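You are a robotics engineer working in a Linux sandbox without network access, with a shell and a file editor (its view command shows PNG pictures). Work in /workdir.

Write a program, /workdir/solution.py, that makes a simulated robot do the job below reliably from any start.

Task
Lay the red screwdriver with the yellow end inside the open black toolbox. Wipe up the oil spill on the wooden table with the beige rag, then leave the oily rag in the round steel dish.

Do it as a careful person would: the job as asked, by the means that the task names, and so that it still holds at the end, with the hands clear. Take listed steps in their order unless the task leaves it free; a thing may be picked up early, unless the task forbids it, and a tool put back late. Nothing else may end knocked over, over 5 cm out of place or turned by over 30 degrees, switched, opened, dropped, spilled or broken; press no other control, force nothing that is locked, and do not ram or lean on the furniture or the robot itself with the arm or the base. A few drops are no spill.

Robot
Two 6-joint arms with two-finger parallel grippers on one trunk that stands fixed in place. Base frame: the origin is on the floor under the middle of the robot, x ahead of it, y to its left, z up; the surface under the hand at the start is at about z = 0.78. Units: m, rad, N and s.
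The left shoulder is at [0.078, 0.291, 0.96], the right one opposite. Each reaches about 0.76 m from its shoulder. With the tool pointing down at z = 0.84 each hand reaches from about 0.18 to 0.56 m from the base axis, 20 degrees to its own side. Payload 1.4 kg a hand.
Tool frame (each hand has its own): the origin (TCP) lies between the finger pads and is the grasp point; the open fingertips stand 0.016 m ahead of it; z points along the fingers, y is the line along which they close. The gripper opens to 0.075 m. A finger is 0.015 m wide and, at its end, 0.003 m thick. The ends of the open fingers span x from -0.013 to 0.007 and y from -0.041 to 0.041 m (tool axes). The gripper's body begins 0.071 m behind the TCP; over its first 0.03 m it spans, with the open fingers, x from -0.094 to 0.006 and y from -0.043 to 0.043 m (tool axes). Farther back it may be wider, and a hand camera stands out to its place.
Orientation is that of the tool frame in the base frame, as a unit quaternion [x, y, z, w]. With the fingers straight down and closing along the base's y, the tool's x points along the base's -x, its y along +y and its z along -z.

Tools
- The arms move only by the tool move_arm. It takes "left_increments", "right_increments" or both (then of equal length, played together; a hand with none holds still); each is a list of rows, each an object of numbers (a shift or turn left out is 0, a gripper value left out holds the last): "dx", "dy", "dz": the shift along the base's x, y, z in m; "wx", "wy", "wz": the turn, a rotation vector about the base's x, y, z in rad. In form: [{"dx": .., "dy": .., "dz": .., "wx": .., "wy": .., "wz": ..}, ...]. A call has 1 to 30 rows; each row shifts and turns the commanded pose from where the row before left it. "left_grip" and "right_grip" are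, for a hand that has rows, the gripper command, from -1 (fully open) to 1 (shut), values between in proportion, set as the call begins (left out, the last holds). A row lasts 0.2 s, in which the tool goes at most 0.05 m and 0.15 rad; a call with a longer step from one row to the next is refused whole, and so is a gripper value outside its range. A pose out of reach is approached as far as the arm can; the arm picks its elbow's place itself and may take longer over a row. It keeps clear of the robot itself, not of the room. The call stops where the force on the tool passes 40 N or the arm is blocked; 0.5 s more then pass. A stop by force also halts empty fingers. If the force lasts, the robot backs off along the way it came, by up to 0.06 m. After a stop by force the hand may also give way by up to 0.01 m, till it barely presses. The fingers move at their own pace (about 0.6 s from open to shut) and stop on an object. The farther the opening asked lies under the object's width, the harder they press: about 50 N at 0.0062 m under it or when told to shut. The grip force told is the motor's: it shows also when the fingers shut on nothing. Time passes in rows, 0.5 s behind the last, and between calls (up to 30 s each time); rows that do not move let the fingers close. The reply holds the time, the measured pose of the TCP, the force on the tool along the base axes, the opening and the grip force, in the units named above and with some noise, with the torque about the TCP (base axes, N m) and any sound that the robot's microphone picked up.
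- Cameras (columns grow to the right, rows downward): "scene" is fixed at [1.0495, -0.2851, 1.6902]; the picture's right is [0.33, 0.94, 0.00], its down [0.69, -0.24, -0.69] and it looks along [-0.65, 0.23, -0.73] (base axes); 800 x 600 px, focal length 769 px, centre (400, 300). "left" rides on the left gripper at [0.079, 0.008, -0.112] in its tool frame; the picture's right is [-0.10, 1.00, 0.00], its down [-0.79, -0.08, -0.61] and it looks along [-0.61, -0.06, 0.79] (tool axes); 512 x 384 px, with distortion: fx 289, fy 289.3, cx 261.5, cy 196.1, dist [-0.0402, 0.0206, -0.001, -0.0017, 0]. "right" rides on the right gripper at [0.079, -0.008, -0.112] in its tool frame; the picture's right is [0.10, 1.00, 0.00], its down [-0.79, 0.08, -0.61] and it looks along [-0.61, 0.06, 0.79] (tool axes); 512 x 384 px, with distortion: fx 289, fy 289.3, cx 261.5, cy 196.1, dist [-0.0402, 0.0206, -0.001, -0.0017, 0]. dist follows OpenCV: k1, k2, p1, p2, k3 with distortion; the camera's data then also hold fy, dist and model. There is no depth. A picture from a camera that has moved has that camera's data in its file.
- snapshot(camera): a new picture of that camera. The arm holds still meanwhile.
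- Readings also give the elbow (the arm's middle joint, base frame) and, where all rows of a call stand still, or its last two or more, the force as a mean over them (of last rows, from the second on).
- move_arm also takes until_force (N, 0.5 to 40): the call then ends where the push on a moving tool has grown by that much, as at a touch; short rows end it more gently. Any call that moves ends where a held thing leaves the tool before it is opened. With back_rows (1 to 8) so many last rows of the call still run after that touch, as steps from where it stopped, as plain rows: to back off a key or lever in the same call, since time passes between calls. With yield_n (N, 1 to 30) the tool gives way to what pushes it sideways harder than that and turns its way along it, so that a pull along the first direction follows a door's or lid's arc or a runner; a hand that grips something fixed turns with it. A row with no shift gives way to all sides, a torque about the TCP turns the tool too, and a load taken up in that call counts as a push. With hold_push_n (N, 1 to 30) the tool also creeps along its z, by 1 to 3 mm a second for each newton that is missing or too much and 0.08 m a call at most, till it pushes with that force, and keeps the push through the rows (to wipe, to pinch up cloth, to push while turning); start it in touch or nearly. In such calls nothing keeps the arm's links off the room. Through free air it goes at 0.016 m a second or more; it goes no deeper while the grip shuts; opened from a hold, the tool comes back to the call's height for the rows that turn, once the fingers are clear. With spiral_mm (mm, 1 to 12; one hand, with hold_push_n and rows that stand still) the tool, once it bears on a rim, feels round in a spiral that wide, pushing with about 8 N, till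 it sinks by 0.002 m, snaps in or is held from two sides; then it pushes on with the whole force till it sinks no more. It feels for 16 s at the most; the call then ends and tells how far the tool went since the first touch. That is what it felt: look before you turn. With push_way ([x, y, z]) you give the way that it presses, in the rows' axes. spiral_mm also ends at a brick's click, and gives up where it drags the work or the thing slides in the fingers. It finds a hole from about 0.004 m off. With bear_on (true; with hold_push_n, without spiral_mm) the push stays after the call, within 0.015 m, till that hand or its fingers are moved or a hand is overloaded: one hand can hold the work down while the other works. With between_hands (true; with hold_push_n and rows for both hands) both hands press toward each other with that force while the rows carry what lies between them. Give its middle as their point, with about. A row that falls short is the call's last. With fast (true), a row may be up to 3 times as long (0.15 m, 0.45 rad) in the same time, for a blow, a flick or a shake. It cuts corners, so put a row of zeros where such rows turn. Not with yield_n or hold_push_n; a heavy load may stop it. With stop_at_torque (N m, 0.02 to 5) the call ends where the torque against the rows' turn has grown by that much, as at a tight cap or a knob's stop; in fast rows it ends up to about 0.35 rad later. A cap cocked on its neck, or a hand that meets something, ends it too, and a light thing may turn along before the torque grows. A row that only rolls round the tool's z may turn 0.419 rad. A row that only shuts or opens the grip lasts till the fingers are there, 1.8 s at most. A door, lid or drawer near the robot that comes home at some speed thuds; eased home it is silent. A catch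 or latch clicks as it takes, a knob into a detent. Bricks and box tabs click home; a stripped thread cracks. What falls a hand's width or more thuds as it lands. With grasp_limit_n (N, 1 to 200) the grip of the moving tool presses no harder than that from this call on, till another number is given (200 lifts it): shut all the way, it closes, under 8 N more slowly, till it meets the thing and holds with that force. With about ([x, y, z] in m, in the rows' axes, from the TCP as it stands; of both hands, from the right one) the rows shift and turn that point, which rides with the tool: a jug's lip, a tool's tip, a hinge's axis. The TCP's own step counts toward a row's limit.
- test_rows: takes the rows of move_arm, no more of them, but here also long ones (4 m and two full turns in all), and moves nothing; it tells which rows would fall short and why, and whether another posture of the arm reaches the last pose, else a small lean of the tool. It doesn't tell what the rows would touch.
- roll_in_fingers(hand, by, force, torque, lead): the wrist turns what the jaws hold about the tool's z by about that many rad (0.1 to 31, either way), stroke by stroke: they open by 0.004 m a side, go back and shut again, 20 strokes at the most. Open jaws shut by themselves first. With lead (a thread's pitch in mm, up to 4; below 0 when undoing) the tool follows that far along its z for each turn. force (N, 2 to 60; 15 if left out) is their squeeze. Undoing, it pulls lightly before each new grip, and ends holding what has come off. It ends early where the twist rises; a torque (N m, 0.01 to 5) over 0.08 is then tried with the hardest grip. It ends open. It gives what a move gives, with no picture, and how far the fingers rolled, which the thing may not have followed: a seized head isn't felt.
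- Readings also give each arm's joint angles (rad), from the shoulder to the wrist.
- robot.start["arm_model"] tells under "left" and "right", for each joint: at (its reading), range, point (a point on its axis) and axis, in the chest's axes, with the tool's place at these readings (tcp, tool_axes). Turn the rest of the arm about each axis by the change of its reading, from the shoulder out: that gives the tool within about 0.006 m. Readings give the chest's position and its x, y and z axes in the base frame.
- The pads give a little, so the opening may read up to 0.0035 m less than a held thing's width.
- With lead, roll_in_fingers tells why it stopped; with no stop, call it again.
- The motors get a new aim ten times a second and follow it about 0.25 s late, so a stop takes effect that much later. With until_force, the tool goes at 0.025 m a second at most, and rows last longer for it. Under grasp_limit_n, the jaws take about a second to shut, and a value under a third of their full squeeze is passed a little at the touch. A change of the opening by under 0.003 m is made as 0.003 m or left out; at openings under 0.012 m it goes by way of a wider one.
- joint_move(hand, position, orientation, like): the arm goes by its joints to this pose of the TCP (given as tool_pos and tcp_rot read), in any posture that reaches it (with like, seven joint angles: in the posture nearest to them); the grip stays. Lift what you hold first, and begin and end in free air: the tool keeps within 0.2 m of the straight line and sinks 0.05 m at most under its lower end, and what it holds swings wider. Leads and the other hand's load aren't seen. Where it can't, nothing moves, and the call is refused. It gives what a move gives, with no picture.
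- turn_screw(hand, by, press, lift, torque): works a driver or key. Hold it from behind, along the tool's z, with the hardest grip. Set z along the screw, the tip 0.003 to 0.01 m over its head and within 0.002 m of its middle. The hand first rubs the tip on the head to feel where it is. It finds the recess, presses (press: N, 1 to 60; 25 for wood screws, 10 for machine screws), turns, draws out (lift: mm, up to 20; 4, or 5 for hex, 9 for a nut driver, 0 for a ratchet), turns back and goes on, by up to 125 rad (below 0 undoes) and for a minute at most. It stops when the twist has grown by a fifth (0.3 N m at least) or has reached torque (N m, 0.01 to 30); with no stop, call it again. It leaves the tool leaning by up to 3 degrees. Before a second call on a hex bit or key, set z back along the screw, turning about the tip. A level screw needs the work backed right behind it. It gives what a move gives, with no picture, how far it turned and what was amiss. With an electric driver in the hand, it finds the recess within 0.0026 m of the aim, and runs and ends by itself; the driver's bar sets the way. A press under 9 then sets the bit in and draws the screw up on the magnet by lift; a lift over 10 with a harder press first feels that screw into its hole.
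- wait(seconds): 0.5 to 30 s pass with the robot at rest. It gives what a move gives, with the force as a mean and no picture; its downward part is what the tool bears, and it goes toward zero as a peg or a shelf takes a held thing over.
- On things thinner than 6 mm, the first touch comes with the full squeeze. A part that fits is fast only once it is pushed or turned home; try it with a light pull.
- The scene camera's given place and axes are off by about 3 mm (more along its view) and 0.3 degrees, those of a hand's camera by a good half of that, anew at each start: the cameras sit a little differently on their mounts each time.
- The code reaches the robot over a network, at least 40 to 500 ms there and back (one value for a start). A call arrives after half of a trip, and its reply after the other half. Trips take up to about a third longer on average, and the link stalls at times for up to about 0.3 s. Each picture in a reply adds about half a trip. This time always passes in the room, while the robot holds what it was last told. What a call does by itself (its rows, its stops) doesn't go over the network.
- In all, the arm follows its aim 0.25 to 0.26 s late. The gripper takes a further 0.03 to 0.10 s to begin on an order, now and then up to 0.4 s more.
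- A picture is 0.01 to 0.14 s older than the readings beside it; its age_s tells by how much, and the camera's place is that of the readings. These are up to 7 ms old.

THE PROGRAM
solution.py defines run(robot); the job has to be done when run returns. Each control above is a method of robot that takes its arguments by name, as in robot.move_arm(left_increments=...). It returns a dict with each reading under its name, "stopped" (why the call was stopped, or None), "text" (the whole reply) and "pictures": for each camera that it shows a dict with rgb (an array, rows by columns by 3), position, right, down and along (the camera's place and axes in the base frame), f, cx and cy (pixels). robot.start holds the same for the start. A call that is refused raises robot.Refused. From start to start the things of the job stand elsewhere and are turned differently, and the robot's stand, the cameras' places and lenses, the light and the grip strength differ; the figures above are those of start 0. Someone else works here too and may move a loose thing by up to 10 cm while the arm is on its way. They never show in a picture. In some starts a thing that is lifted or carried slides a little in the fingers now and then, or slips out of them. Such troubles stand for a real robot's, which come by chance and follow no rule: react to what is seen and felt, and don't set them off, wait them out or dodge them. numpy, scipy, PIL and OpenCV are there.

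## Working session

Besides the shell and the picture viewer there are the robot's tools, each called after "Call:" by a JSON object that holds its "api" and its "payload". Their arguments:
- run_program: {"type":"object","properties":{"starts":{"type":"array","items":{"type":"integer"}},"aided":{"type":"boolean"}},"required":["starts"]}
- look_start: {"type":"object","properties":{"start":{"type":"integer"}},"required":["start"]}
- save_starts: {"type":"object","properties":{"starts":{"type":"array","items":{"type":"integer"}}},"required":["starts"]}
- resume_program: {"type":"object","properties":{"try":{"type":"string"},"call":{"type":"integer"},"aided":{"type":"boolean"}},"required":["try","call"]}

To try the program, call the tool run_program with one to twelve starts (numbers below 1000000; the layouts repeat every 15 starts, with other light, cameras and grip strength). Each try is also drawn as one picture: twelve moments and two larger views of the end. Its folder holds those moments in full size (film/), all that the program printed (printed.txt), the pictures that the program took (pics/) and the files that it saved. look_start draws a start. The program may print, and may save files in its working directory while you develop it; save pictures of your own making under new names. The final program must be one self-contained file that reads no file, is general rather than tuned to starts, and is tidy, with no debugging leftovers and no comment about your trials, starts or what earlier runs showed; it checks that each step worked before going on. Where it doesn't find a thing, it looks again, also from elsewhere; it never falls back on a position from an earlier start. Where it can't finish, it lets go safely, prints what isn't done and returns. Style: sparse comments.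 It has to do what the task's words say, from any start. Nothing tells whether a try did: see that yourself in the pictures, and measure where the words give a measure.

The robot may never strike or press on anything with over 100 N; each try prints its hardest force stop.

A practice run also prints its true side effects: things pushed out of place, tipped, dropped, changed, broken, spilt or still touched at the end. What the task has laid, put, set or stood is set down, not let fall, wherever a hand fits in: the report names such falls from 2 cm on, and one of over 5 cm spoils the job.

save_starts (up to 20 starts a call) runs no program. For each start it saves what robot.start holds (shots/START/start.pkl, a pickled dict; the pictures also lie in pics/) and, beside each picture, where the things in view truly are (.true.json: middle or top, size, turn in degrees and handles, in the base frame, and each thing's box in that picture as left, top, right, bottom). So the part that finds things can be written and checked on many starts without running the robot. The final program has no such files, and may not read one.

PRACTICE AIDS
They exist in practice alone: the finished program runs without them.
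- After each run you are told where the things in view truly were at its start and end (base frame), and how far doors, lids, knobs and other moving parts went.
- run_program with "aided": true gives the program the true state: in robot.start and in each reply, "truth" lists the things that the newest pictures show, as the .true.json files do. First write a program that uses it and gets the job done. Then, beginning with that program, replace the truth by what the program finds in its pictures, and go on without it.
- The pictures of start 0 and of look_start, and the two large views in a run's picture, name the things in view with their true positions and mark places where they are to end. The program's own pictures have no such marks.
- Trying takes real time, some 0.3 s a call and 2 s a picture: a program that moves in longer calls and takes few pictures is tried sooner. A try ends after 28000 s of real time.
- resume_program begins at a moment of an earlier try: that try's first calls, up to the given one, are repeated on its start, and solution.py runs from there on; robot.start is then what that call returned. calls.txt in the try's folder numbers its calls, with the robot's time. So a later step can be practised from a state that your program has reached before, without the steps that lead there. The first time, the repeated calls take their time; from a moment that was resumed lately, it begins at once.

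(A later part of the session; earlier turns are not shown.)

```bash
cd /workdir && sed -n 1,620p solution.py
```

```text
"""Lay the red screwdriver in the toolbox, wipe up the oil, leave the rag in the dish."""
from collections import namedtuple
from itertools import chain, product

import cv2
import numpy as np
from scipy import ndimage
from scipy.spatial import ConvexHull
from scipy.spatial.transform import Rotation

TABLE = 0.78
TRAVEL = 1.0
CARRY = 0.975
HOVER = 0.065
PRESS = 0.005
TOUCH = 26
TIP = 0.016
FULL_OPEN = 0.075
STAND_FRONT = 0.16

BOX_RIM = np.array([0.14, 0.335])
BOX_FOOT = np.array([0.12, 0.317])
BOX_TOP = TABLE + 0.15
BOX_FLOOR = TABLE + 0.004
DISH_RADIUS = 0.073
DISH_TOP = TABLE + 0.042
DISH_FLOOR = TABLE + 0.014
DRIVER_AXIS = TABLE + 0.012
DRIVER_SPAN = np.linspace(-0.04, 0.11, 6)
DRIVER_WIDTH = 0.027
RAG_LEVEL = TABLE + 0.018
RAG_MIDDLE = np.array([0.007, 0.0, -0.002])

SIDE = {"left": 1, "right": -1}
ROW_KEYS = ("dx", "dy", "dz", "wx", "wy", "wz")
UP = np.array([0.0, 0.0, 1.0])
DOWN = np.diag([-1.0, 1.0, -1.0])
NO_LOAD = np.zeros((0, 3))
STILL = np.zeros((1, 3))
UPPER_ARM, FOREARM, FOREARM_KINK = 0.264, 0.2522, 0.2402
JOINT_RANGE = np.array([[-2.5, 2.5], [-1.53, 2.05], [0.45, 3.05],
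                        [-1.535, 1.535], [0.04, 3.1], [-2.059, 2.059]])

Box = namedtuple("Box", "centre yaw")
Dish = namedtuple("Dish", "centre")
Driver = namedtuple("Driver", "centre axis")
Patch = namedtuple("Patch", "centre points area whole")


# Geometry. A pose is (x, y, z, lean about x, lean about y, yaw) of a downward tool.

def norm(v):
    return np.linalg.norm(v, axis=-1)


def unit(v):
    return v / norm(v)[..., None]


def heading(angle):
    return np.stack([np.cos(angle), np.sin(angle)], -1)


def plane_turn(angle):
    return np.array([heading(angle), heading(angle + np.pi / 2)]).T


def at_height(xy, z):
    xy = np.asarray(xy, float)[..., :2]
    return np.concatenate([xy, np.full(xy.shape[:-1] + (1,), z)], -1)


def turn(vectors):
    vectors = np.asarray(vectors, float)
    return Rotation.from_rotvec(vectors.reshape(-1, 3)).as_matrix().reshape(vectors.shape + (3,))


def axes_of(pose):
    return turn(pose[..., 3:] * [1, 1, 0]) @ turn(pose[..., 3:] * UP) @ DOWN


def pose_of(place, axes):
    back = -axes[..., 2]
    lean = np.cross(UP, back) / np.sinc(np.arccos(np.clip(back[..., 2:], -1, 1)) / np.pi)
    rest = turn(-lean) @ axes @ DOWN
    yaw = np.arctan2(rest[..., 1, :1], rest[..., 0, :1])
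    return np.concatenate([np.broadcast_to(place, lean.shape), lean[..., :2], yaw], -1)


def upright(xy, z, yaw):
    return np.array([xy[0], xy[1], z, 0.0, 0.0, yaw])


def shifted(pose, shift):
    shift = np.asarray(shift, float)
    return pose + np.concatenate([shift, np.zeros_like(shift)], -1)


def shoulder(hand):
    return np.array([0.06, 0.3 * SIDE[hand], 0.96])


def bearing(hand, place):
    away = np.asarray(place)[..., :2] - shoulder(hand)[:2]
    return np.arctan2(away[..., 1], away[..., 0])


def posture(hand, pose):
    """Room to the joint limits (rad), and the places of shoulder, elbow and wrist parts."""
    x, y, z = np.moveaxis(axes_of(pose), -1, 0)
    wrist = pose[..., :3] - 0.1663 * z - 0.044 * x
    swing = bearing(hand, wrist)
    out = at_height(heading(swing), 0)
    across = np.cross(UP, out)
    pitch = np.arctan2(-z[..., 2], (z * out).sum(-1))
    link = np.cos(pitch)[..., None] * out - np.sin(pitch)[..., None] * UP
    motor = np.cross(link, across)
    root = shoulder(hand) + 0.02 * out
    knuckle = wrist - 0.074 * link
    far, high = ((knuckle - root) * out).sum(-1), (knuckle - root)[..., 2]
    fold = (far ** 2 + high ** 2 - UPPER_ARM ** 2 - FOREARM ** 2) / (2 * UPPER_ARM * FOREARM)
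    bend = np.arccos(np.clip(fold, -1, 1))
    lift = np.arctan2(far, high) - np.arctan2(np.sin(bend), UPPER_ARM / FOREARM + np.cos(bend))
    joints = np.stack([swing, lift, bend + FOREARM_KINK,
                       pitch - lift - bend - FOREARM_KINK + np.pi / 2,
                       np.arccos((z * across).sum(-1)),
                       np.arctan2((y * motor).sum(-1), -(x * motor).sum(-1))], -1)
    room = np.minimum(joints - JOINT_RANGE[:, 0], JOINT_RANGE[:, 1] - joints).min(-1)
    elbow = root + UPPER_ARM * (np.sin(lift)[..., None] * out + np.cos(lift)[..., None] * UP)
    return room, (root, elbow, knuckle, wrist, wrist + 0.07 * motor)


def reachable(hand, pose):
    return (posture(hand, pose)[0] > 0.06) & (np.abs(pose[..., 5] - bearing(hand, pose)) < 2.6)


def leaned(hand, pose):
    """The pose, with the fingers leaned outward just as far as reaching it takes."""
    step = np.zeros_like(pose)
    step[..., 3:5] = heading(bearing(hand, pose) - np.pi / 2)
    amounts = np.arange(0, 1.1, 0.02)
    room = posture(hand, pose[..., None, :] + amounts[:, None] * step[..., None, :])[0]
    return pose + amounts[np.minimum(room, 0.061).argmax(-1)][..., None] * step


def finger_outline(width, side):
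    levels = [(TIP, 0.007, -0.013, 0.004), (-0.022, 0.007, -0.04, 0.013),
              (-0.058, 0.008, -0.094, 0.025), (-0.072, 0.008, -0.094, 0.025)]
    return np.array([[x, side * (width / 2 + y), z] for z, front, back, thick in levels
                     for x in (front, (front + back) / 2, back) for y in (0, thick)])


PALM = np.array(list(product((0.006, -0.044, -0.094), (-0.043, 0.043), (-0.066, -0.1))))
HAND_CAMERA = np.array([0.086, 0.0, -0.121])


def to_base(pose, points):
    return pose[..., None, :3] + points @ np.swapaxes(axes_of(pose), -1, -2)


def grounded(pose, width, level):
    """The pose slid along the fingers till their lowest corner presses lightly on the level."""
    tips = np.vstack([finger_outline(width, side)[:6] for side in (-1, 1)])
    height = to_base(pose, tips)[..., 2].min(-1, keepdims=True) - level
    along = axes_of(pose)[..., 2]
    return shifted(pose, -along * height / along[..., 2:] - PRESS * UP)


def to_block(points, low, high):
    gap = np.maximum(np.subtract(low, points), np.subtract(points, high))
    return norm(np.maximum(gap, 0)) + np.minimum(gap.max(-1), 0)


def to_ring(points, xy, inner, outer, top):
    section = np.stack([norm(points[..., :2] - xy[:2]), points[..., 2]], -1)
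    return to_block(section, (inner, 0), (outer, top))


def in_box(box, points):
    return (np.asarray(points)[..., :2] - box.centre) @ plane_turn(box.yaw)


def from_box(box, points):
    return box.centre + np.asarray(points) @ plane_turn(box.yaw).T


def to_box(box, points):
    """Distance to the toolbox's walls, latches and open lid."""
    local = np.concatenate([in_box(box, points), points[..., 2:]], -1)
    local[..., 1] = np.abs(local[..., 1])
    depth = BOX_TOP - local[..., 2]
    inner = BOX_RIM - 0.011 - 0.1 * np.maximum(depth, 0)[..., None]
    inside = (inner - np.abs(local[..., :2])).min(-1)
    walls = np.where(inside > 0, np.hypot(inside, np.minimum(depth, 0)),
                     to_block(local, (-BOX_RIM[0], -1, 0), (*BOX_RIM, BOX_TOP)))
    latch = to_block(local, (-0.158, 0.165, BOX_TOP - 0.085), (-0.135, 0.245, BOX_TOP - 0.025))
    lid = to_block(local, (BOX_RIM[0], -1, 0), (0.36, BOX_RIM[1], BOX_TOP + 0.27))
    return np.minimum(walls, np.minimum(latch, lid))


def clearance(hand, pose, width, load, box, dish):
    """Least distance from hand, load and forearm to the robot's stand, the box and the dish."""
    fingers = np.vstack([finger_outline(width, side)[1::2] for side in (-1, 1)] + [PALM])
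    stalk = np.linspace([-0.044, 0, -0.11], HAND_CAMERA, 5)
    _, (_, elbow, knuckle, wrist, motor) = posture(hand, pose)
    links = np.stack([wrist, motor, knuckle, (2 * knuckle + elbow) / 3], -2)
    points = np.concatenate([to_base(pose, np.vstack([fingers, load, stalk])), links], -2)
    radii = np.r_[np.zeros(len(fingers)), np.full(len(load), 0.008),
                  0.03, 0.01, 0.01, 0.01, 0.024, 0.033, 0.04, 0.04, 0.03]
    gaps = [to_block(points, (-0.1, -0.44, 0), (STAND_FRONT, 0.44, 0.85)),
            to_ring(points, shoulder(hand), -1, 0.05, 1.0)]
    if box is not None:
        gaps.append(to_box(box, points))
    if dish is not None:
        gaps.append(to_ring(points, dish.centre, 0.06, DISH_RADIUS, DISH_TOP))
    camera_height = points[..., -5, 2] - radii[-5] - TABLE
    return np.minimum((np.min(gaps, 0) - radii).min(-1), camera_height)


# Vision. Colours are log ratios, taken relative to the wood in the same picture.

def blur(image, sigma):
    return cv2.GaussianBlur(image.astype(np.float32), (0, 0), sigma)


def ramp(value, zero, one):
    return np.clip((value - zero) / (one - zero), 0, 1)


def morph(mask, operation, size):
    disc = cv2.getStructuringElement(cv2.MORPH_ELLIPSE, (size, size))
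    return cv2.morphologyEx(mask.astype(np.uint8), operation, disc) > 0


def blobs(mask, least):
    labels, count = ndimage.label(mask)
    sizes = np.bincount(labels.ravel())
    return [labels == i for i in range(1, count + 1) if sizes[i] >= least]


def lattice(low, high, cell):
    spans = [np.arange(a, b + cell / 2, cell) for a, b in zip(low, high)]
    return np.stack(np.meshgrid(*spans, indexing="ij"), -1)


def correlate(image, kernel):
    return cv2.filter2D(image.astype(np.float32), -1, kernel.astype(np.float32),
                        borderType=cv2.BORDER_CONSTANT)


class View:
    """One picture with its camera, its colour maps and the pixels that the robot leaves free."""

    def __init__(self, name, picture, hands, wood_colours):
        self.name = name
        self.rgb = np.asarray(picture["rgb"])
        self.place = np.array(picture["position"], float)
        self.axes = np.array([picture[key] for key in ("right", "down", "along")], float).T
        self.focal = np.array([picture["f"], picture.get("fy", picture["f"])], float)
        self.middle = np.array([picture["cx"], picture["cy"]], float)
        self.dist = np.array(picture.get("dist", np.zeros(5)), float)
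        self.free = ~self.robot_mask(hands)
        red, green, blue = np.moveaxis(np.log(blur(self.rgb, 1.5) + 2), -1, 0)
        maps = np.stack([red - green, green - blue, green])
        wood_colours.append(self.wood_colour(maps))
        self.red, self.yellow, self.light = maps - np.median(wood_colours, 0)[:, None, None]

    def wood_colour(self, maps):
        """The reddest of the brownish colours that cover much of the table."""
        ground = lattice((0.17, -0.5), (0.85, 0.45), 0.005)
        colours = np.stack([self.sample(layer, ground, TABLE) for layer in maps])
        red, yellow, light = colours
        brown = self.sees(ground, TABLE) & (yellow > 0.17) & (yellow < 0.55) & (light > 3.7)
        counts, bins = np.histogram(red[brown], 64, (-0.06, 0.26))
        counts = ndimage.gaussian_filter1d(counts.astype(float), 1.5)
        peaks = (counts == ndimage.maximum_filter1d(counts, 11)) & (counts > 0.25 * counts.max())
        if not peaks.any():
            return np.array([0.09, 0.3, 4.4])
        return np.median(colours[:, brown & (np.abs(red - bins[1:][peaks][-1]) < 0.02)], 1)

    def project(self, points):
        local = (points - self.place) @ self.axes
        flat = local[..., :2] / np.maximum(local[..., 2:], 0.01)
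        square = np.minimum((flat ** 2).sum(-1, keepdims=True), 2)
        pixels = flat * (1 + self.dist[0] * square + self.dist[1] * square ** 2)
        return pixels * self.focal + self.middle, local[..., 2] > 0.01

    def on_plane(self, mask, z):
        flat = (np.argwhere(mask)[:, ::-1] - self.middle) / self.focal
        flat = cv2.undistortPoints(flat[:, None], np.eye(3), self.dist)[:, 0]
        rays = at_height(flat, 1) @ self.axes.T
        return self.place[:2] + rays[:, :2] * (z - self.place[2]) / np.minimum(rays[:, 2:], -0.01)

    def sample(self, image, xy, z):
        pixels, ahead = self.project(at_height(xy, z))
        pixels = np.clip(pixels, -9, 9999).astype(np.float32)
        return ahead * cv2.remap(image.astype(np.float32), pixels, None, cv2.INTER_LINEAR)

    def sees(self, xy, z):
        return self.sample(self.free, xy, z) > 0.99

    def hull(self, points):
        mask = np.zeros(self.rgb.shape[:2], np.uint8)
        pixels, ahead = self.project(points)
        if ahead.sum() > 2:
            cv2.fillConvexPoly(mask, cv2.convexHull(pixels[ahead].astype(np.int32)), 1)
        return mask > 0

    def robot_mask(self, hands):
        mask = np.zeros(self.rgb.shape[:2], bool)
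        ball = 0.045 * unit(np.array([p for p in product((-1, 0, 1), repeat=3) if any(p)], float))
        for hand, (pose, width, load) in hands.items():
            parts = [finger_outline(width, -1), finger_outline(width, 1), PALM + [0.002, 0, 0.003]]
            mask |= self.hull(to_base(pose, (load[:, None] + 0.35 * ball).reshape(-1, 3)))
            if hand == self.name:
                for part in parts:
                    mask |= self.hull(to_base(pose, part))
                continue
            for part in (np.vstack(parts), np.vstack([PALM, HAND_CAMERA + ball / 2])):
                mask |= self.hull(to_base(pose, part))
            root, elbow, knuckle, wrist, motor = posture(hand, pose)[1]
            palm = to_base(pose, PALM).mean(0)
            for ends in ((root, elbow), (elbow, knuckle), (knuckle, wrist, motor, palm)):
                mask |= self.hull(np.vstack([end + ball for end in ends]))
        return morph(mask, cv2.MORPH_DILATE, 7 if self.name == "scene" else 15)

    def box_mask(self, box):
        corners = np.array(list(product((-1, 1), repeat=2)))
        rim, foot = (from_box(box, corners * (half + 0.015)) for half in (BOX_RIM, BOX_FOOT))
        rim, foot = at_height(rim, BOX_TOP), at_height(foot, TABLE)
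        lid = rim[2:] + at_height(0.12 * heading(box.yaw), 0.27)
        mask = np.zeros(self.rgb.shape[:2], bool)
        for solid in (np.vstack([rim, foot]), np.vstack([rim[2:], lid, lid - 0.42 * UP])):
            mask |= self.hull(np.vstack([np.linspace(a, b, 20) for a in solid for b in solid]))
        return mask

    def wood(self):
        return (ramp(self.red, -0.055, -0.025) * ramp(self.yellow, -0.19, -0.09)
                * ramp(self.light, -1.3, -0.7))

    def steel(self):
        return ramp(self.yellow, -0.1, -0.17) * ramp(self.light, -1.6, -1.1)

    def cloth(self):
        red = blur(self.red, 1.5)
        return ((red < -0.032) & (red > -0.13) & (self.yellow > -0.15) & (self.light > -1.5)
                & (self.yellow < 0.05 - 0.12 * self.light) & (red < 0.4 * self.yellow - 0.012)
                & self.free)


def find_box(views, before=None):
    """Fit the outlines of the box's rim and foot to where the wood ends."""
    cell = 0.004
    ground = lattice((0.1, -1.1), (1.1, 0.5), cell)
    evidence = {BOX_TOP: 0, TABLE: 0}
    for view, z in product(views, evidence):
        spread, weight = (1.2, 1.0) if view.name == "scene" else (4.0, 1.5)
        seen = morph(view.sees(ground, z), cv2.MORPH_ERODE, 5)
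        if view.name != "scene":
            seen &= norm(ground - view.place[:2]) < 0.5
        wood = view.sample(view.wood(), ground, z)
        edges = [blur(slope * seen, spread) for slope in np.gradient(wood)]
        bare = morph((wood > 0.8) & seen, cv2.MORPH_ERODE, 2 * int(1.7 * spread) + 1)
        evidence[z] = evidence[z] + weight * np.stack(edges + [bare])
    window = lattice((-0.3, -0.4), (0.3, 0.4), cell)
    best, found = 4.0, None
    for yaw in np.radians(np.arange(-24, 25)):
        local = window @ plane_turn(yaw)
        score = -15 * abs(yaw)
        if before is not None:
            score = -40 * abs(yaw - before.yaw) - 60 * norm(ground - before.centre)
        for z, half in ((BOX_TOP, BOX_RIM), (TABLE, BOX_FOOT)):
            beyond = np.abs(local) - half
            sides = ramp(np.abs(beyond), cell, 0) * (beyond[..., ::-1] < -0.015) * np.sign(local)
            sides[..., 0] = np.minimum(sides[..., 0], 0)
            normals = sides @ plane_turn(yaw).T
            kernels = [normals[..., 0], normals[..., 1], -0.03 * (z > TABLE) * (beyond < 0).all(-1)]
            score = score + sum(map(correlate, evidence[z], kernels))
        if score.max() > best:
            best, found = score.max(), Box(ground.reshape(-1, 2)[score.argmax()], yaw)
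    return found


def wood_end(view, strip, z):
    """The middle of the strip's row at which the wood ends; of the whole strip if it does not."""
    seen = view.sees(strip, z)
    wood = view.sample(view.wood(), strip, z)
    drop = ((wood[:-6] - wood[6:]) * (seen[:-6] & seen[6:])).sum(1)
    drop = ndimage.gaussian_filter1d(drop, 2)
    return strip[drop.argmax() + 3].mean(0) if drop.max() > 15 else strip.mean((0, 1))


def refit_near_rim(view, box, place):
    """Shift the box to where a hand above it sees the rim next to the robot."""
    strip = lattice((-0.035, -0.07), (0.035, 0.07), 0.001) + [-BOX_RIM[0], in_box(box, place)[1]]
    rim = in_box(box, wood_end(view, from_box(box, strip), BOX_TOP))
    return Box(from_box(box, [rim[0] + BOX_RIM[0], 0]), box.yaw)


def box_clutter(views, box, places):
    """From 0 where the box's floor shows bare at the places to 1 where tools lie."""
    floor = lattice(-BOX_FOOT, BOX_FOOT, 0.004)
    ground = from_box(box, floor)
    total, weight = 0.07, 0.1
    for view in views:
        eye = in_box(box, view.place)
        at_rim = floor + (eye - floor) * (BOX_TOP - TABLE) / (view.place[2] - TABLE)
        seen = view.sees(ground, DRIVER_AXIS) & (np.abs(at_rim) < BOX_RIM - 0.02).all(-1)
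        grey = np.log(blur(view.rgb.max(-1), 1.2) + 15)
        slope = np.hypot(*np.gradient(blur(view.sample(grey, ground, DRIVER_AXIS), 0.7)))
        total, weight = total + seen * ramp(slope, 0.03, 0.1), weight + seen
    inner = (np.abs(floor) < BOX_FOOT - 0.025).all(-1)
    cells = np.moveaxis(in_box(box, places) + BOX_FOOT, -1, 0) / 0.004
    return ndimage.map_coordinates(blur(np.where(inner, total / weight, 0.2), 2.5), cells, cval=1)


def find_driver(view):
    """The grip point on the handle and the way to the tip; no axis if the yellow end is hidden."""
    glow = view.red + view.light
    red = morph((view.red > 0.4) & (view.yellow < 0.35) & (glow > -1.35), cv2.MORPH_CLOSE, 5)
    yellow = (view.yellow > 0.5) & (view.red > -0.08) & (view.red < 0.4) & (glow > -1.35)
    near_yellow = morph(morph(yellow, cv2.MORPH_OPEN, 3), cv2.MORPH_DILATE, 11)
    best, found = 0, None
    for blob in blobs(red, 25):
        points = view.on_plane(blob, DRIVER_AXIS)
        centre = points.mean(0)
        width, length = sorted(cv2.minAreaRect(points.astype(np.float32))[1])
        mirrored = np.percentile(glow[blob], 85) < -0.75
        if mirrored or norm(centre - shoulder("right")[:2]) > 0.66 or width > 0.06 or length > 0.19:
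            continue
        score, driver = width * length, Driver(centre, None)
        seam = morph(blob, cv2.MORPH_DILATE, 11) & near_yellow
        if seam.sum() > 20 and length > 0.035 and width > 0.012:
            joint = view.on_plane(seam, DRIVER_AXIS).mean(0)
            away = points - joint
            axis = unit((away * norm(away)[:, None] ** 2).sum(0))
            score, driver = score + 1, Driver(joint + 0.011 * axis, axis)
        if score > best:
            best, found = score, driver
    return found


def find_dish(view, near=None):
    """The middle of a ring of steel with no bare wood inside it."""
    cell = 0.002
    ground = lattice((0.1, -0.3), (0.85, 0.7), cell)
    steel = view.sample(view.steel() * view.free, ground, DISH_TOP)
    wood = view.sample(view.wood() * view.free, ground, DISH_TOP)
    seen = morph(view.sees(ground, DISH_TOP), cv2.MORPH_ERODE, 5)
    window = lattice((-0.09, -0.09), (0.09, 0.09), cell) + 1e-9
    radius = norm(window)
    ring = ramp(np.abs(radius - DISH_RADIUS), 0.009, 0.002) * cell / (2 * np.pi * DISH_RADIUS)
    score = -sum(correlate(slope * seen, ring * unit(window)[..., i])
                 for i, slope in enumerate(np.gradient(steel)))
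    inside = radius < DISH_RADIUS - 0.008
    score = blur(score - 2 * correlate(wood, inside / inside.sum()), 1)
    score *= ground[..., 0] > STAND_FRONT + 0.02
    if near is not None:
        score *= norm(ground - near) < 0.14
    return Dish(ground.reshape(-1, 2)[score.argmax()]) if score.max() > 0.4 else None


def table_patches(view, mask, box, z, least):
    """The parts of a pixel mask that lie on the open table, largest first."""
    cell = 0.002
    ground = lattice((0.12, -0.25), (0.98, 0.62), cell)
    free = view.free & ~view.box_mask(box)
    seen = view.sample(free, ground, z) > 0.99
    edge = morph(~seen, cv2.MORPH_DILATE, 5)
    patches = [Patch(ground[blob].mean(0), ground[blob], blob.sum() * cell ** 2,
                     (blob & edge).sum() < 0.5 * np.sqrt(blob.sum()))
               for blob in blobs((view.sample(mask, ground, z) > 0.5) & seen, least / cell ** 2)]
    near = [patch for patch in patches if norm(patch.centre - shoulder("left")[:2]) < 0.82]
    return sorted(near, key=lambda patch: -patch.area)


def rag_mask(view):
    size = 5 if view.name == "scene" else 9
    mask = morph(morph(view.cloth(), cv2.MORPH_OPEN, size), cv2.MORPH_CLOSE, 2 * size + 1)
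    return ndimage.binary_fill_holes(mask)


def find_rag(view, box):
    """The rag, with its centre drawn toward the folds, where most of the cloth is."""
    patches = table_patches(view, rag_mask(view), box, RAG_LEVEL, 0.004)
    if not patches:
        return None
    rag = patches[0]
    folds = view.sample(np.hypot(*np.gradient(view.light)), rag.points[None], RAG_LEVEL)[0] + 1e-4
    return rag._replace(centre=folds @ rag.points / folds.sum())


def overhang(view, box, dish):
    """The share of rag and dish that no rim could hold, and more if the rag meets the stand."""
    strip = [STAND_FRONT + 0.015, dish.centre[1]] - lattice((-0.035, -0.15), (0.035, 0.15), 0.001)
    edge = wood_end(view, strip, DISH_TOP)[0]
    cloth = rag_mask(view)
    at_stand = abs(strip[..., 0] - min(edge, STAND_FRONT + 0.013)) < 0.003
    unmirrored = view.sample(cloth & (view.yellow > -0.065), strip, DISH_TOP)
    extra = 0.2 * (unmirrored[at_stand].sum() > 15)
    filled = morph(cloth | (view.steel() > 0.5), cv2.MORPH_CLOSE, 9)
    for patch in table_patches(view, filled, box, DISH_TOP, 0.008):
        points = patch.points[patch.points[:, 0] > edge + 0.004][::3]
        if (norm(points - dish.centre) < 0.02).any():
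            centres = lattice(dish.centre - 0.024, dish.centre + 0.024, 0.004).reshape(-1, 1, 2)
            return extra + (norm(points - centres) > DISH_RADIUS + 0.006).mean(1).min()
    return 1.0


def bare_table(view, box):
    return view.free & ~view.box_mask(box) & ~morph(rag_mask(view), cv2.MORPH_DILATE, 5)


def oil_tint(view, surround):
    """How much yellower each pixel is than wood would be in that place and shade."""
    rows, columns = np.indices(surround.shape) / 400
    shade = np.clip(view.light, -1.5, 0.5)
    terms = np.stack([np.ones_like(rows), rows, columns, rows ** 2, columns ** 2,
                      rows * columns, np.exp(-shade)], -1)
    tint = view.yellow - 1.5 * blur(view.red, 1.5)
    known, values = terms[surround][::5], tint[surround][::5]
    keep = values < np.percentile(values, 80)
    for _ in range(5):
        fit = np.linalg.lstsq(known[keep], values[keep], rcond=None)[0]
        keep = np.abs(values - known @ fit) < 0.05
    return tint - terms @ fit


def find_oil(view, box, near=None, least=0.001):
    """Patches of oil, glints included, anywhere in reach or around a given place."""
    plain = bare_table(view, box) & (view.light > -1.3) & (view.red < 0.07)
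    centre, radius = (shoulder("left")[:2] + [0.42, -0.1], 0.3) if near is None else (near, 0.14)
    around = norm(view.on_plane(np.ones_like(plain), TABLE) - centre).reshape(plain.shape) < radius
    surround = plain & around & (view.wood() > 0.3)
    if surround.sum() < 1000:
        return []
    tint = oil_tint(view, surround)
    oily = plain & around & (tint > 0.085) & (tint < 0.5) & (view.red > -0.07)
    oily = morph(oily, cv2.MORPH_OPEN, 3 if view.name == "scene" else 5)
    glints = morph(view.light > 0.55, cv2.MORPH_DILATE, 7) & morph(oily, cv2.MORPH_CLOSE, 31)
    oily = ndimage.binary_fill_holes(oily | glints)
    return table_patches(view, oily, box, TABLE, least)


# Motion. The joints are soft, so a touch is made by aiming a little beyond the surface.

class Trouble(Exception):
    """A step went wrong and may be tried again."""


class Stopped(Trouble):
    """An arm halted short of its goal."""


def spaced(path, stride):
    """The path, cut into steps that one row can take."""
    steps = np.diff(path, axis=0)
    effort = np.maximum(norm(steps[:, :3]) / stride, norm(steps[:, 3:]) / 0.115) + 1e-9
    rows = np.r_[0, np.cumsum(effort)]
    marks = np.linspace(0, rows[-1], int(rows[-1]) + 2)
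    return np.stack([np.interp(marks, rows, column) for column in path.T], -1)


def crowding(gap):
    return np.where(gap > -0.003, 10 * ramp(gap, 0.035, -0.003) ** 2, np.inf)


def aimed(hand, targets, focus, swerves):
    """Poses, with their costs, that bring a point of the tool frame onto one of the targets."""
    index, lean, swerve = np.array(list(product(range(len(targets)), np.arange(-0.3, 0.8, 0.04),
                                                swerves))).T
    targets = np.asarray(targets)[index.astype(int)]
    out = bearing(hand, targets)
    poses = np.column_stack([targets, lean[:, None] * heading(out - np.pi / 2), out + swerve])
    return shifted(poses, -axes_of(poses) @ focus), 3 * np.abs(lean) + np.abs(swerve)


def astride(centres, alongs, pitches):
    """Poses, with their costs, whose fingers close across a level rod at one of the centres."""
    centre, along, pitch, roll = map(np.array, zip(*product(centres, alongs, pitches,
                                                            np.linspace(-0.42, 0.42, 13))))
    along = at_height(along, 0)
    across = np.cross(along, UP)
    plumb = np.stack([along, across, np.broadcast_to(-UP, along.shape)], -1)
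    axes = turn(roll[:, None] * along) @ turn(pitch[:, None] * across) @ plumb
    return pose_of(at_height(centre, DRIVER_AXIS), axes), 5 * pitch ** 2 + 25 * roll ** 2


class Hand:
    def __init__(self, rig, name):
        self.rig, self.name = rig, name
        self.aim = self.pose
        self.load = NO_LOAD
        self.chosen = self.taken_at = None
        self.least = 0
        self.shunned = []

    @property
    def pose(self):
        state = self.rig.state
        axes = Rotation.from_quat(state[f"{self.name}_tcp_rot"]).as_matrix()
        return pose_of(np.array(state[f"{self.name}_tool_pos"]), axes)

    @property
    def width(self):
        return self.rig.state[f"{self.name}_grip_width"]

    @property
    def holding(self):
        return self.taken_at is not None

    def gap(self, poses, width, load):
        return clearance(self.name, poses, width, load, self.rig.box, self.rig.dish)

    def play(self, path, width=None, **order):
        axes = axes_of(path)
        turns = Rotation.from_matrix(axes[1:] @ np.swapaxes(axes[:-1], 1, 2)).as_rotvec()
        steps = np.hstack([np.diff(path[:, :3], axis=0), turns]).tolist()
        order[f"{self.name}_increments"] = [dict(zip(ROW_KEYS, step)) for step in steps]
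        if width is not None:
```

```bash
cd /workdir && sed -n 620,1150p solution.py
```

```text
        if width is not None:
            order[f"{self.name}_grip"] = float(np.clip(1 - 2 * width / FULL_OPEN, -1, 1))
        reply = self.rig.state = self.rig.robot.move_arm(**order)
        stop = reply["stopped"] or ("out of reach" in reply["text"] and "out of reach")
        self.aim = self.pose if stop else path[-1]
        if self.holding and self.width < self.least:
            self.load, self.taken_at, self.chosen = NO_LOAD, None, None
            raise Trouble(f"the {self.name} hand lost its hold")
        if stop:
            raise Stopped(f"the {self.name} arm stopped: {stop}")

    def follow(self, poses, stride=0.035, **order):
        path = spaced(np.vstack([self.aim, poses]), stride)
        for first in range(0, len(path) - 1, 30):
            self.play(path[first:first + 31], **order)

    def touch_down(self, pose, slack):
        """Lower the hand gently; a touch counts as arrival if it comes near enough to the pose."""
        try:
            self.follow(pose, 0.005, until_force=TOUCH)
        except Stopped:
            pass
        if self.pose[2] > pose[2] + slack:
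            raise Trouble(f"something is in the way under the {self.name} hand")

    def grip(self, width):
        self.play(np.tile(self.aim, (5, 1)), width)

    def above(self, pose, height=HOVER):
        """The pose raised by the height, along the fingers for the first part of the way."""
        along = axes_of(pose)[..., 2]
        aside = (along / along[..., 2:] - UP) * min(height, HOVER)
        return leaned(self.name, shifted(pose, height * UP + aside))

    def choose(self, poses, cost, width, load=NO_LOAD, sweep=STILL):
        """The cheapest pose that the arm can come down to and sweep about from with room."""
        cost = cost + 0.4 * np.abs(poses[:, 5] - self.aim[5])
        for pose in self.shunned:
            cost += 3 * ramp(norm((poses - pose) * [10, 10, 10, 1, 1, 1]), 0.4, 0)
        fit = reachable(self.name, shifted(poses[:, None], sweep)).all(1)
        poses, cost = poses[fit], cost[fit]
        if fit.any():
            cost = cost + crowding(self.gap(shifted(poses[:, None], sweep), width, load).min(1))
            best = np.argsort(cost)[:150]
            poses, above = poses[best], self.above(poses[best])
            way_down = np.linspace(above, poses, 3, endpoint=False)
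            cost = cost[best] + crowding(self.gap(way_down, width, load).min(0))
            cost[~reachable(self.name, above)] += 20
        if not np.isfinite(cost).any():
            raise Trouble(f"the {self.name} hand has no room there")
        self.chosen = poses[cost.argmin()]
        return self.chosen

    def eased(self, corners, width):
        """The way through the corners, bent away from what stands near, and the room it lacks."""
        nominal = spaced(np.array(corners), 0.012)
        count = np.arange(len(nominal))
        taper = ramp(np.minimum(count, count[::-1]), 0, 3)[:, None]
        first, last = self.gap(nominal[[0, -1]], width, self.load)
        wanted = np.minimum(0.035, np.minimum(first + 0.003 * count, last + 0.003 * count[::-1]))
        probes = 0.006 * np.vstack([np.eye(3), -np.eye(3)])
        shift = np.zeros((len(nominal), 3))
        for _ in range(20):
            path = leaned(self.name, shifted(nominal, shift))
            lack = np.maximum(wanted - self.gap(path, width, self.load), 0)
            if lack.max() < 0.003:
                break
            gaps = self.gap(shifted(path[:, None], probes), width, self.load)
            push = lack[:, None] * (gaps[:, :3] - gaps[:, 3:]) / 0.012
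            shift = np.clip(shift + taper * ndimage.gaussian_filter1d(push, 1.5, 0), -0.06, 0.06)
        return path, lack.max()

    def travel(self, goal, width=None):
        """Rise off the table and go to the goal, directly or else over everything."""
        if self.aim[2] < TABLE + HOVER:
            self.follow(self.above(self.aim), 0.02)
        goal = leaned(self.name, goal)
        widest = max(self.width, width or 0)
        ways = [self.eased([self.aim, goal], widest)]
        for height in (TRAVEL - 0.02, TRAVEL + 0.03):
            if ways[-1][1] > 0.005:
                tops = [shifted(end, (height - end[2]) * UP) for end in (self.aim, goal)]
                ways.append(self.eased([self.aim, *tops, goal], widest))
        path, lack = min(ways, key=lambda way: way[1])
        if lack > 0.025:
            raise Trouble(f"the {self.name} hand has no free way")
        self.follow(path, width=width)
        if norm(self.pose[:3] - goal[:3]) > 0.015:
            self.aim = self.pose
            self.follow(goal)

    def hop(self, goal):
        self.travel(self.above(self.aim, max(goal[2] - self.aim[2], 0)))
        self.travel(goal)

    def slide_clear(self, low, high):
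        """Shift the hand, between these bounds, to where it and its load have room."""
        shifts = lattice(low, high, 0.015).reshape(-1, 3)
        poses = leaned(self.name, shifted(self.aim, shifts[:, None] * [[0.7, 0.7, 0.4], [1] * 3]))
        room = np.minimum(self.gap(poses, self.width, self.load), 0.025).sum(1)
        self.follow(poses[(room - 0.1 * norm(shifts[:, :2])).argmax()], 0.03)

    def unfold(self):
        if self.gap(self.aim, self.width, NO_LOAD) < 0.005:
            self.slide_clear((0, -0.045, 0), (0.06, 0.045, 0.03))

    def viewpoint(self, place, distance):
        """A pose from which the hand's camera has a free line of sight to the place."""
        sight = HAND_CAMERA + np.linspace(0.1, 1, 10)[:, None] * distance * [-0.39, 0, 0.92]
        poses, cost = aimed(self.name, [at_height(place, RAG_LEVEL)], sight[-1],
                            np.linspace(-1.8, 1.8, 13))
        cost += 2.5 * ramp(to_base(poses, HAND_CAMERA[None])[:, 0, 0] - STAND_FRONT, -0.02, -0.1)
        return self.choose(poses, cost, FULL_OPEN, sight[:-2])

    def take(self, pose, least, most):
        """Shut the fingers and check that something of the right thickness is between them."""
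        self.grip(0)
        if not least < self.width < most:
            self.release()
            raise Trouble(f"the {self.name} hand missed its hold")
        self.taken_at, self.least = pose, 0.6 * least

    def release(self):
        self.load, self.taken_at = NO_LOAD, None
        self.grip(max(self.width + 0.014, 0.04))


class Rig:
    """The robot, its latest readings and the things that its arms keep clear of."""

    def __init__(self, robot):
        self.robot, self.state = robot, robot.start
        self.box = self.dish = None
        self.wood_colours = {camera: [] for camera in ("scene", *SIDE)}
        self.left, self.right = Hand(self, "left"), Hand(self, "right")

    def view(self, camera, reply):
        hands = {hand.name: (hand.pose, hand.width, hand.load) for hand in (self.left, self.right)}
        return View(camera, reply["pictures"][camera], hands, self.wood_colours[camera])

    def look(self, camera):
        return self.view(camera, self.robot.snapshot(camera=camera))


# The job

LOOKOUTS = {
    "left": [(0.27, 0.33, -0.4), (0.36, 0.2, -0.2), (0.3, 0.1, -0.8), (0.44, 0.33, -0.3),
             (0.44, 0.1, 0.0), (0.3, 0.42, 0.2)],
    "right": [(0.27, -0.3, 0.4), (0.29, -0.38, 1.5), (0.29, -0.2, 1.5), (0.28, -0.05, 1.2),
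              (0.28, -0.3, -1.4), (0.42, -0.03, 0.8)],
}


def strokes(radius):
    """Two crossing zigzags that cover a disc."""
    offsets = np.linspace(-radius, radius, int(2 * radius / 0.022) + 2)
    zigzag = np.array([(offset, end * (-1) ** i * np.sqrt((radius + 0.015) ** 2 - offset ** 2))
                       for i, offset in enumerate(offsets) for end in (-1, 1)])
    return np.vstack([zigzag, zigzag[:, ::-1]])


def coil():
    """A sinking spiral that winds a hanging cloth up under the hand and ends in its middle."""
    height = np.linspace(0.27, 0, 150)
    radius = 0.055 * ramp(height, 0.015, 0.06)
    return np.column_stack([radius[:, None] * heading(2 * np.pi * height / 0.036), height])


def held_axis(pose, driver):
    """The way to the screwdriver's tip once the fingers have shut on it at the pose."""
    along = unit(np.cross(axes_of(pose)[..., 1], UP))
    return along * np.sign(along[..., :2] @ driver.axis)[..., None]


class Job(Rig):
    def __init__(self, robot):
        super().__init__(robot)
        self.surveyed, self.box_views = [], []
        self.spill = self.oil = None
        self.driver_laid = self.rag_laid = False
        self.poor_lays = 0
        self.rag_bulk = RAG_MIDDLE

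    def over_box(self, along, yaw):
        return upright(from_box(self.box, (-0.06, along)), TRAVEL, self.box.yaw + yaw)

    def lookouts(self, hand):
        poses = [upright(place, TRAVEL, yaw) for *place, yaw in LOOKOUTS[hand.name]]
        if hand is self.right and self.box is not None:
            poses[2:2] = map(self.over_box, (0.1, -0.08, -0.1), (1.5, 1.5, -1.5))
        return poses

    def park(self, hand):
        hand.travel(self.lookouts(hand)[0])
        return True

    def tour(self, hand):
        for lookout in self.lookouts(hand):
            hand.travel(lookout)
            yield from map(self.look, (hand.name, "scene"))

    def views_past_rag(self, place):
        """Views of a place while the left hand holds the rag up beside it."""
        out, base = bearing("left", place), shoulder("left")[:2]
        spots = place + np.array([[0, 0.18], [0, -0.18], [-0.04, 0.23]]) @ plane_turn(out).T
        spots = base + unit(spots - base) * np.minimum(norm(spots - base), 0.48)[:, None]
        for spot in sorted(spots, key=lambda spot: spot[1] > 0.45):
            if to_box(self.box, at_height(spot, DISH_TOP)) > 0.1 and spot[0] > STAND_FRONT + 0.05:
                self.left.travel(upright(spot, CARRY, out))
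                yield self.look("left")

    def inspect(self, hand, place, distance):
        try:
            pose = hand.viewpoint(place, distance)
        except Trouble:
            pose = hand.viewpoint(place, 0.85 * distance)
        hand.travel(pose, FULL_OPEN)
        return self.look(hand.name)

    def locate(self, hand, name, finder, distance, sure=lambda found: True):
        """Follow up each sighting of a thing till the hand's camera has it close and central."""
        tried = []
        views = chain(map(self.look, ("scene", hand.name)), self.surveyed, self.tour(hand))
        for found in map(finder, views):
            while found and all(norm(found.centre - place) > 0.03 for place in tried):
                tried.append(found.centre)
                try:
                    found = finder(self.inspect(hand, found.centre, distance))
                except Trouble:
                    break
                if found and sure(found) and norm(found.centre - tried[-1]) < 0.045:
                    return found
        raise Trouble(f"the {name} was not found")

    def survey(self):
        if not self.surveyed:
            self.surveyed = [self.view(camera, self.state) for camera in self.wood_colours]
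            self.box, self.dish = find_box(self.surveyed), find_dish(self.surveyed[0])
        for hand in (self.left, self.right):
            hand.unfold()
            self.park(hand)
        self.surveyed += map(self.look, self.wood_colours)
        for *place, yaw in LOOKOUTS["right"][1:]:
            self.right.travel(upright(place, TRAVEL, yaw))
            self.surveyed += map(self.look, ("right", "scene"))
            self.box = find_box(self.surveyed)
            if self.box is not None:
                self.box_views = [view for view in self.surveyed if view.name == "scene"][-2:]
                self.right.travel(self.over_box(-0.08, np.pi / 2))
                return self.check_box()
        return False

    def check_box(self):
        """From above the toolbox: take its exact place, and tell whether it stands as thought."""
        views = [self.look("right"), self.look("scene")]
        box = find_box(views, self.box)
        if box is not None and norm(box.centre - self.box.centre) > 0.03:
            self.box, self.box_views = box, views
            return False
        self.box = refit_near_rim(views[0], self.box, self.right.aim)
        self.box_views += views
        return True

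    def boxed(self, driver):
        return bool(driver) and (np.abs(in_box(self.box, driver.centre)) < BOX_FOOT).all()

    def plan_grasp(self, driver):
        """Pose and opening; where room is short the fingers come askew and turn the handle."""
        hand = self.right
        centres = driver.centre + np.outer([0, 0.012, 0.024], driver.axis)
        alongs = [way * plane_turn(skew) @ driver.axis
                  for way in (1, -1) for skew in np.linspace(-0.66, 0.66, 7)]
        poses, cost = astride(centres, alongs, np.linspace(-0.6, 0.6, 13))
        skews = np.abs(axes_of(poses)[:, :2, 1] @ driver.axis)
        cost += 12 * skews ** 2 + 2 * skews + 40 * norm(poses[:, :2] - driver.centre)
        tips = at_height(poses[:, :3] + DRIVER_SPAN[-1] * held_axis(poses, driver), DISH_TOP)
        swung_in = np.maximum(STAND_FRONT - tips[:, 0], -to_box(self.box, tips))
        cost += 12 * ramp(swung_in, -0.01, 0.04)
        level = BOX_FLOOR if self.boxed(driver) else TABLE
        grasp = hand.choose(grounded(poses, DRIVER_WIDTH, level), cost, 0.058)
        return grasp, 0.056 + 0.03 * abs(axes_of(grasp)[:2, 1] @ driver.axis)

    def see_driver(self):
        driver = find_driver(self.look("right"))
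        if not driver or driver.axis is None:
            raise Trouble("the screwdriver is no longer under the hand")
        return driver

    def take_driver(self, driver):
        hand = self.right
        for _ in range(4):
            grasp, opening = self.plan_grasp(driver)
            hand.travel(hand.above(grasp), opening)
            planned, driver = driver, self.see_driver()
            if norm(driver.centre - planned.centre) < 0.012 and driver.axis @ planned.axis > 0.99:
                break
        else:
            raise Trouble("the hand could not be lined up with the screwdriver")
        grasp = shifted(grasp, at_height(driver.centre - planned.centre, 0))
        hand.touch_down(grasp, 0.022)
        sink = 0.01 * abs(axes_of(grasp)[2, 1])
        hand.follow(hand.above(hand.aim, max(hand.pose[2] - hand.aim[2] - sink, 0)))
        view = self.look("right")
        between = lattice(grasp[:2] - 0.02, grasp[:2] + 0.02, 0.002)
        if (view.sample(view.red, between, DRIVER_AXIS) > 0.4).mean() < 0.1:
            raise Trouble("the screwdriver is not between the fingers")
        hand.take(grasp, 0.012, 0.036)
        self.driver_laid = False
        span = DRIVER_SPAN + (driver.centre - grasp[:2]) @ driver.axis
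        hand.load = np.outer(span, held_axis(grasp, driver) @ axes_of(grasp)) + [0, 0, 0.005]
        hand.slide_clear((-0.045, -0.03, HOVER), (0.06, 0.03, HOVER))
        if hand.pose[2] < hand.aim[2] - 0.03:
            hand.touch_down(grasp, HOVER)
            hand.release()
            raise Trouble("the screwdriver is caught on something")

    def berth(self):
        """Where the held screwdriver can lie lengthwise in the box, on as few tools as may be."""
        hand, box = self.right, self.box
        spots = from_box(box, lattice((-0.09, -0.15), (0.0, 0.15), 0.01)[:, ::3].reshape(-1, 2))
        lengthwise = heading(box.yaw + np.pi / 2)
        body = hand.load[-1] - hand.load[0]
        poses, cost = astride(spots, [lengthwise, -lengthwise], [np.arctan(body[2] / body[0])])
        poses = grounded(poses, hand.width, BOX_FLOOR)
        lying = to_base(poses, hand.load)
        cost += 20 * box_clutter(self.box_views, box, lying).mean(1)
        cost += 15 * np.abs(in_box(box, lying.mean(1))[:, 1])
        return hand.choose(poses, cost, 0.04, hand.load)

    def lay_driver(self):
        hand = self.right
        for _ in range(3):
            hand.travel(hand.above(self.berth(), 0.185))
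            if self.check_box():
                break
        pose = self.berth()
        hand.travel(hand.above(pose))
        hand.touch_down(pose, 0.03)
        hand.release()
        self.driver_laid = True
        hand.follow(hand.above(pose), 0.02)

    def stow_driver(self):
        if not self.right.holding:
            driver = self.locate(self.right, "screwdriver", find_driver, 0.3,
                                 lambda found: found.axis is not None)
            if self.boxed(driver) and (self.driver_laid or len(self.right.shunned) > 2):
                return True
            self.take_driver(driver)
        self.lay_driver()
        return self.boxed(find_driver(self.look("right")))

    def find_spill(self):
        def largest(view):
            return next(iter(find_oil(view, self.box)), None)

        overviews = [view for view in self.surveyed if view.name == "scene"]
        whole = [patch for patch in map(largest, overviews) if patch and patch.whole]
        if whole:
            return max(whole, key=lambda patch: patch.area)
        return self.locate(self.left, "oil", largest, 0.27)

    def oil_left(self, view):
        """The points of the spill that still show, and a mask of those that are out of sight."""
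        spill = self.spill
        patches = [patch.points for patch in find_oil(view, self.box, spill.centre, 6e-5)
                   if norm(spill.points - patch.centre).min() < 0.035]
        hidden = view.sample(bare_table(view, self.box), spill.points[None], TABLE)[0] < 0.5
        return np.vstack([np.zeros((0, 2)), *patches]), hidden

    def track_dish(self, view):
        """Whether the dish shows; its place is refined, or taken anew if it has been moved."""
        dish = find_dish(view, self.dish.centre)
        if dish:
            shift = dish.centre - self.dish.centre
            self.dish = dish if norm(shift) > 0.035 else Dish(dish.centre - 0.6 * shift)
        return bool(dish)

    def refind_dish(self):
        views = chain(self.views_past_rag(self.dish.centre), self.tour(self.left))
        if not any(map(self.track_dish, views)):
            raise Trouble("the dish was not found")

    def watch_dish(self):
        """Have the hand look again if the scene camera sees the dish elsewhere."""
        hand, place = self.left, self.dish.centre
        dish = find_dish(self.look("scene"), place)
        if dish and norm(dish.centre - place) > 0.03:
            back = hand.aim
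            self.refind_dish()
            if norm(self.dish.centre - place) > 0.02:
                raise Trouble("the dish has been moved")
            hand.hop(back)

    def plan_pinch(self, rag):
        """Pose and opening to pinch the rag near its middle and well away from the dish's rim."""
        targets = rag.points[(np.round(rag.points / 0.002) % 5 == 0).all(1)]
        cover = (norm(targets[:, None] - rag.points) < 0.03).sum(1)
        beyond = norm(targets - self.dish.centre) - DISH_RADIUS
        merit = (10 * cover / cover.max() + 40 * ramp(abs(beyond + 0.005), 0, 0.06)
                 - 100 * norm(targets - rag.centre))
        in_dish = beyond[merit.argmax()] < 0
        opening, level = (0.055, DISH_FLOOR) if in_dish else (FULL_OPEN, TABLE)
        best = [i for i in np.argsort(-merit) if (beyond[i] < 0) == in_dish][:80]
        poses, cost = aimed("left", at_height(targets[best], level), TIP * UP,
                            np.linspace(-1.5, 1.5, 7))
        cost += 20 * abs(axes_of(poses)[:, 2, 1]) - np.repeat(merit[best], len(poses) // len(best))
        jaws = at_height(lattice((-0.012, -0.024), (0.012, 0.024), 0.012), 0).reshape(-1, 3)
        return self.left.choose(grounded(poses, opening, level), cost, opening, jaws), opening

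    def take_rag(self):
        hand = self.left
        rag = self.locate(hand, "rag", lambda view: find_rag(view, self.box), 0.36)
        pinch, opening = self.plan_pinch(rag)
        hand.travel(hand.above(pinch), opening)
        view = self.look("left")
        seen = view.sees(rag.points[None], RAG_LEVEL)
        if view.sample(rag_mask(view), rag.points[None], RAG_LEVEL)[seen].sum() < 0.7 * seen.sum():
            raise Trouble("the rag is no longer there")
        hand.touch_down(pinch, 0.04)
        hand.take(pinch, 0.0015, 0.03)
        self.rag_laid = False
        aside = rag.centre - pinch[:2]
        reach = 0.04 * ramp(norm(aside), 0.012, 0.05)
        self.rag_bulk = RAG_MIDDLE + reach * at_height(unit(aside + 1e-9), -0.3) @ axes_of(pinch)
        self.lift_rag()

    def lift_rag(self):
        hand, base = self.left, shoulder("left")[:2]
        away = hand.aim[:2] - base
        hand.travel(upright(base + unit(away) * min(norm(away), 0.52), CARRY, hand.aim[5]))

    def wipe(self):
        hand = self.left
        centre, radius = cv2.minEnclosingCircle(self.oil.astype(np.float32))
        track = spaced(at_height(centre + strokes(radius + 0.006), 0), 0.01)[:, :2]
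        away = track - self.dish.centre
        track += unit(away) * np.maximum(DISH_RADIUS + 0.03 - norm(away), 0)[:, None]
        sweep = at_height(track - centre, 0)
        poses, cost = aimed("left", [at_height(centre, TABLE)], TIP * UP,
                            np.linspace(-1.5, 1.5, 11))
        pose = hand.choose(grounded(poses, hand.width, TABLE), cost, hand.width,
                           sweep=sweep[ConvexHull(track).vertices])
        hand.travel(hand.above(pose, 0.18))
        self.watch_dish()
        hand.follow([hand.above(pose), pose], 0.025)
        hand.follow([*shifted(pose, sweep), pose], 0.022)
        self.lift_rag()
        unseen = True
        for view in self.views_past_rag(self.spill.centre):
            self.oil, hidden = self.oil_left(view)
            unseen = unseen & hidden
            if len(self.oil) or unseen.mean() < 0.2:
                break

    def lay_rag(self):
        hand, spiral = self.left, coil()
        self.refind_dish()
        target = at_height(self.dish.centre, DISH_TOP)
        target[0] += 0.007 * ramp(target[0] - DISH_RADIUS - STAND_FRONT, 0.04, 0.015)
        poses, cost = aimed("left", [target], self.rag_bulk, np.linspace(-1.8, 1.8, 13))
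        pose = hand.choose(poses, cost, hand.width, sweep=spiral[:-70:-3])
        hand.hop(shifted(pose, spiral[0]))
        self.watch_dish()
        hand.follow(leaned("left", shifted(pose, spiral)), 0.03)
        hand.release()
        self.rag_laid = True
        hand.follow(hand.above(pose, 0.09), 0.025)

    def clean_up(self):
        hand = self.left
        if self.spill is None:
            self.dish = self.locate(hand, "dish", find_dish, 0.27)
            self.spill = self.find_spill()
            self.oil = self.spill.points
        if not hand.holding:
            self.take_rag()
        for _ in range(3):
            if len(self.oil):
                self.wipe()
        self.lay_rag()
        self.oil = self.oil_left(self.inspect(hand, self.spill.centre, 0.27))[0]
        view = self.inspect(hand, self.dish.centre, 0.38)
        self.rag_laid = overhang(view, self.box, self.dish) < 0.115 + 0.02 * self.poor_lays
        if not self.rag_laid:
            self.poor_lays += 1
            self.track_dish(view)
        return self.rag_laid and not len(self.oil)

    def persist(self, hand, step, tries):
        for _ in range(tries):
            hand.chosen = None
            try:
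                if step():
                    return True
            except (Trouble, self.robot.Refused) as trouble:
                print(f"Trying again: {trouble}.")
                if hand.chosen is not None:
                    hand.shunned.append(hand.chosen)
        return False

    def withdraw(self, hand):
        """Put back what the hand still holds and take the hand away."""
        if hand.holding:
            if hand.pose[2] > TABLE + HOVER:
                hand.travel(hand.above(hand.taken_at))
                hand.touch_down(hand.taken_at, HOVER)
            hand.release()
        return self.park(hand)

    def work(self, hand, step, tries):
        done = self.persist(hand, step, tries)
        self.persist(hand, lambda: self.withdraw(hand), 3)
        return done


def run(robot):
    job = Job(robot)
    if not job.persist(job.right, job.survey, 3):
        print("Not done: the toolbox was not found, so nothing was touched.")
        return
    if not job.work(job.right, job.stow_driver, 8):
        print("Not done: the screwdriver is not in the toolbox.")
    job.work(job.left, job.clean_up, 6)
    if job.oil is None or len(job.oil):
        print("Not done: the oil is not all wiped up.")
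    if not job.rag_laid:
        print("Not done: the rag is not in the dish.")
```

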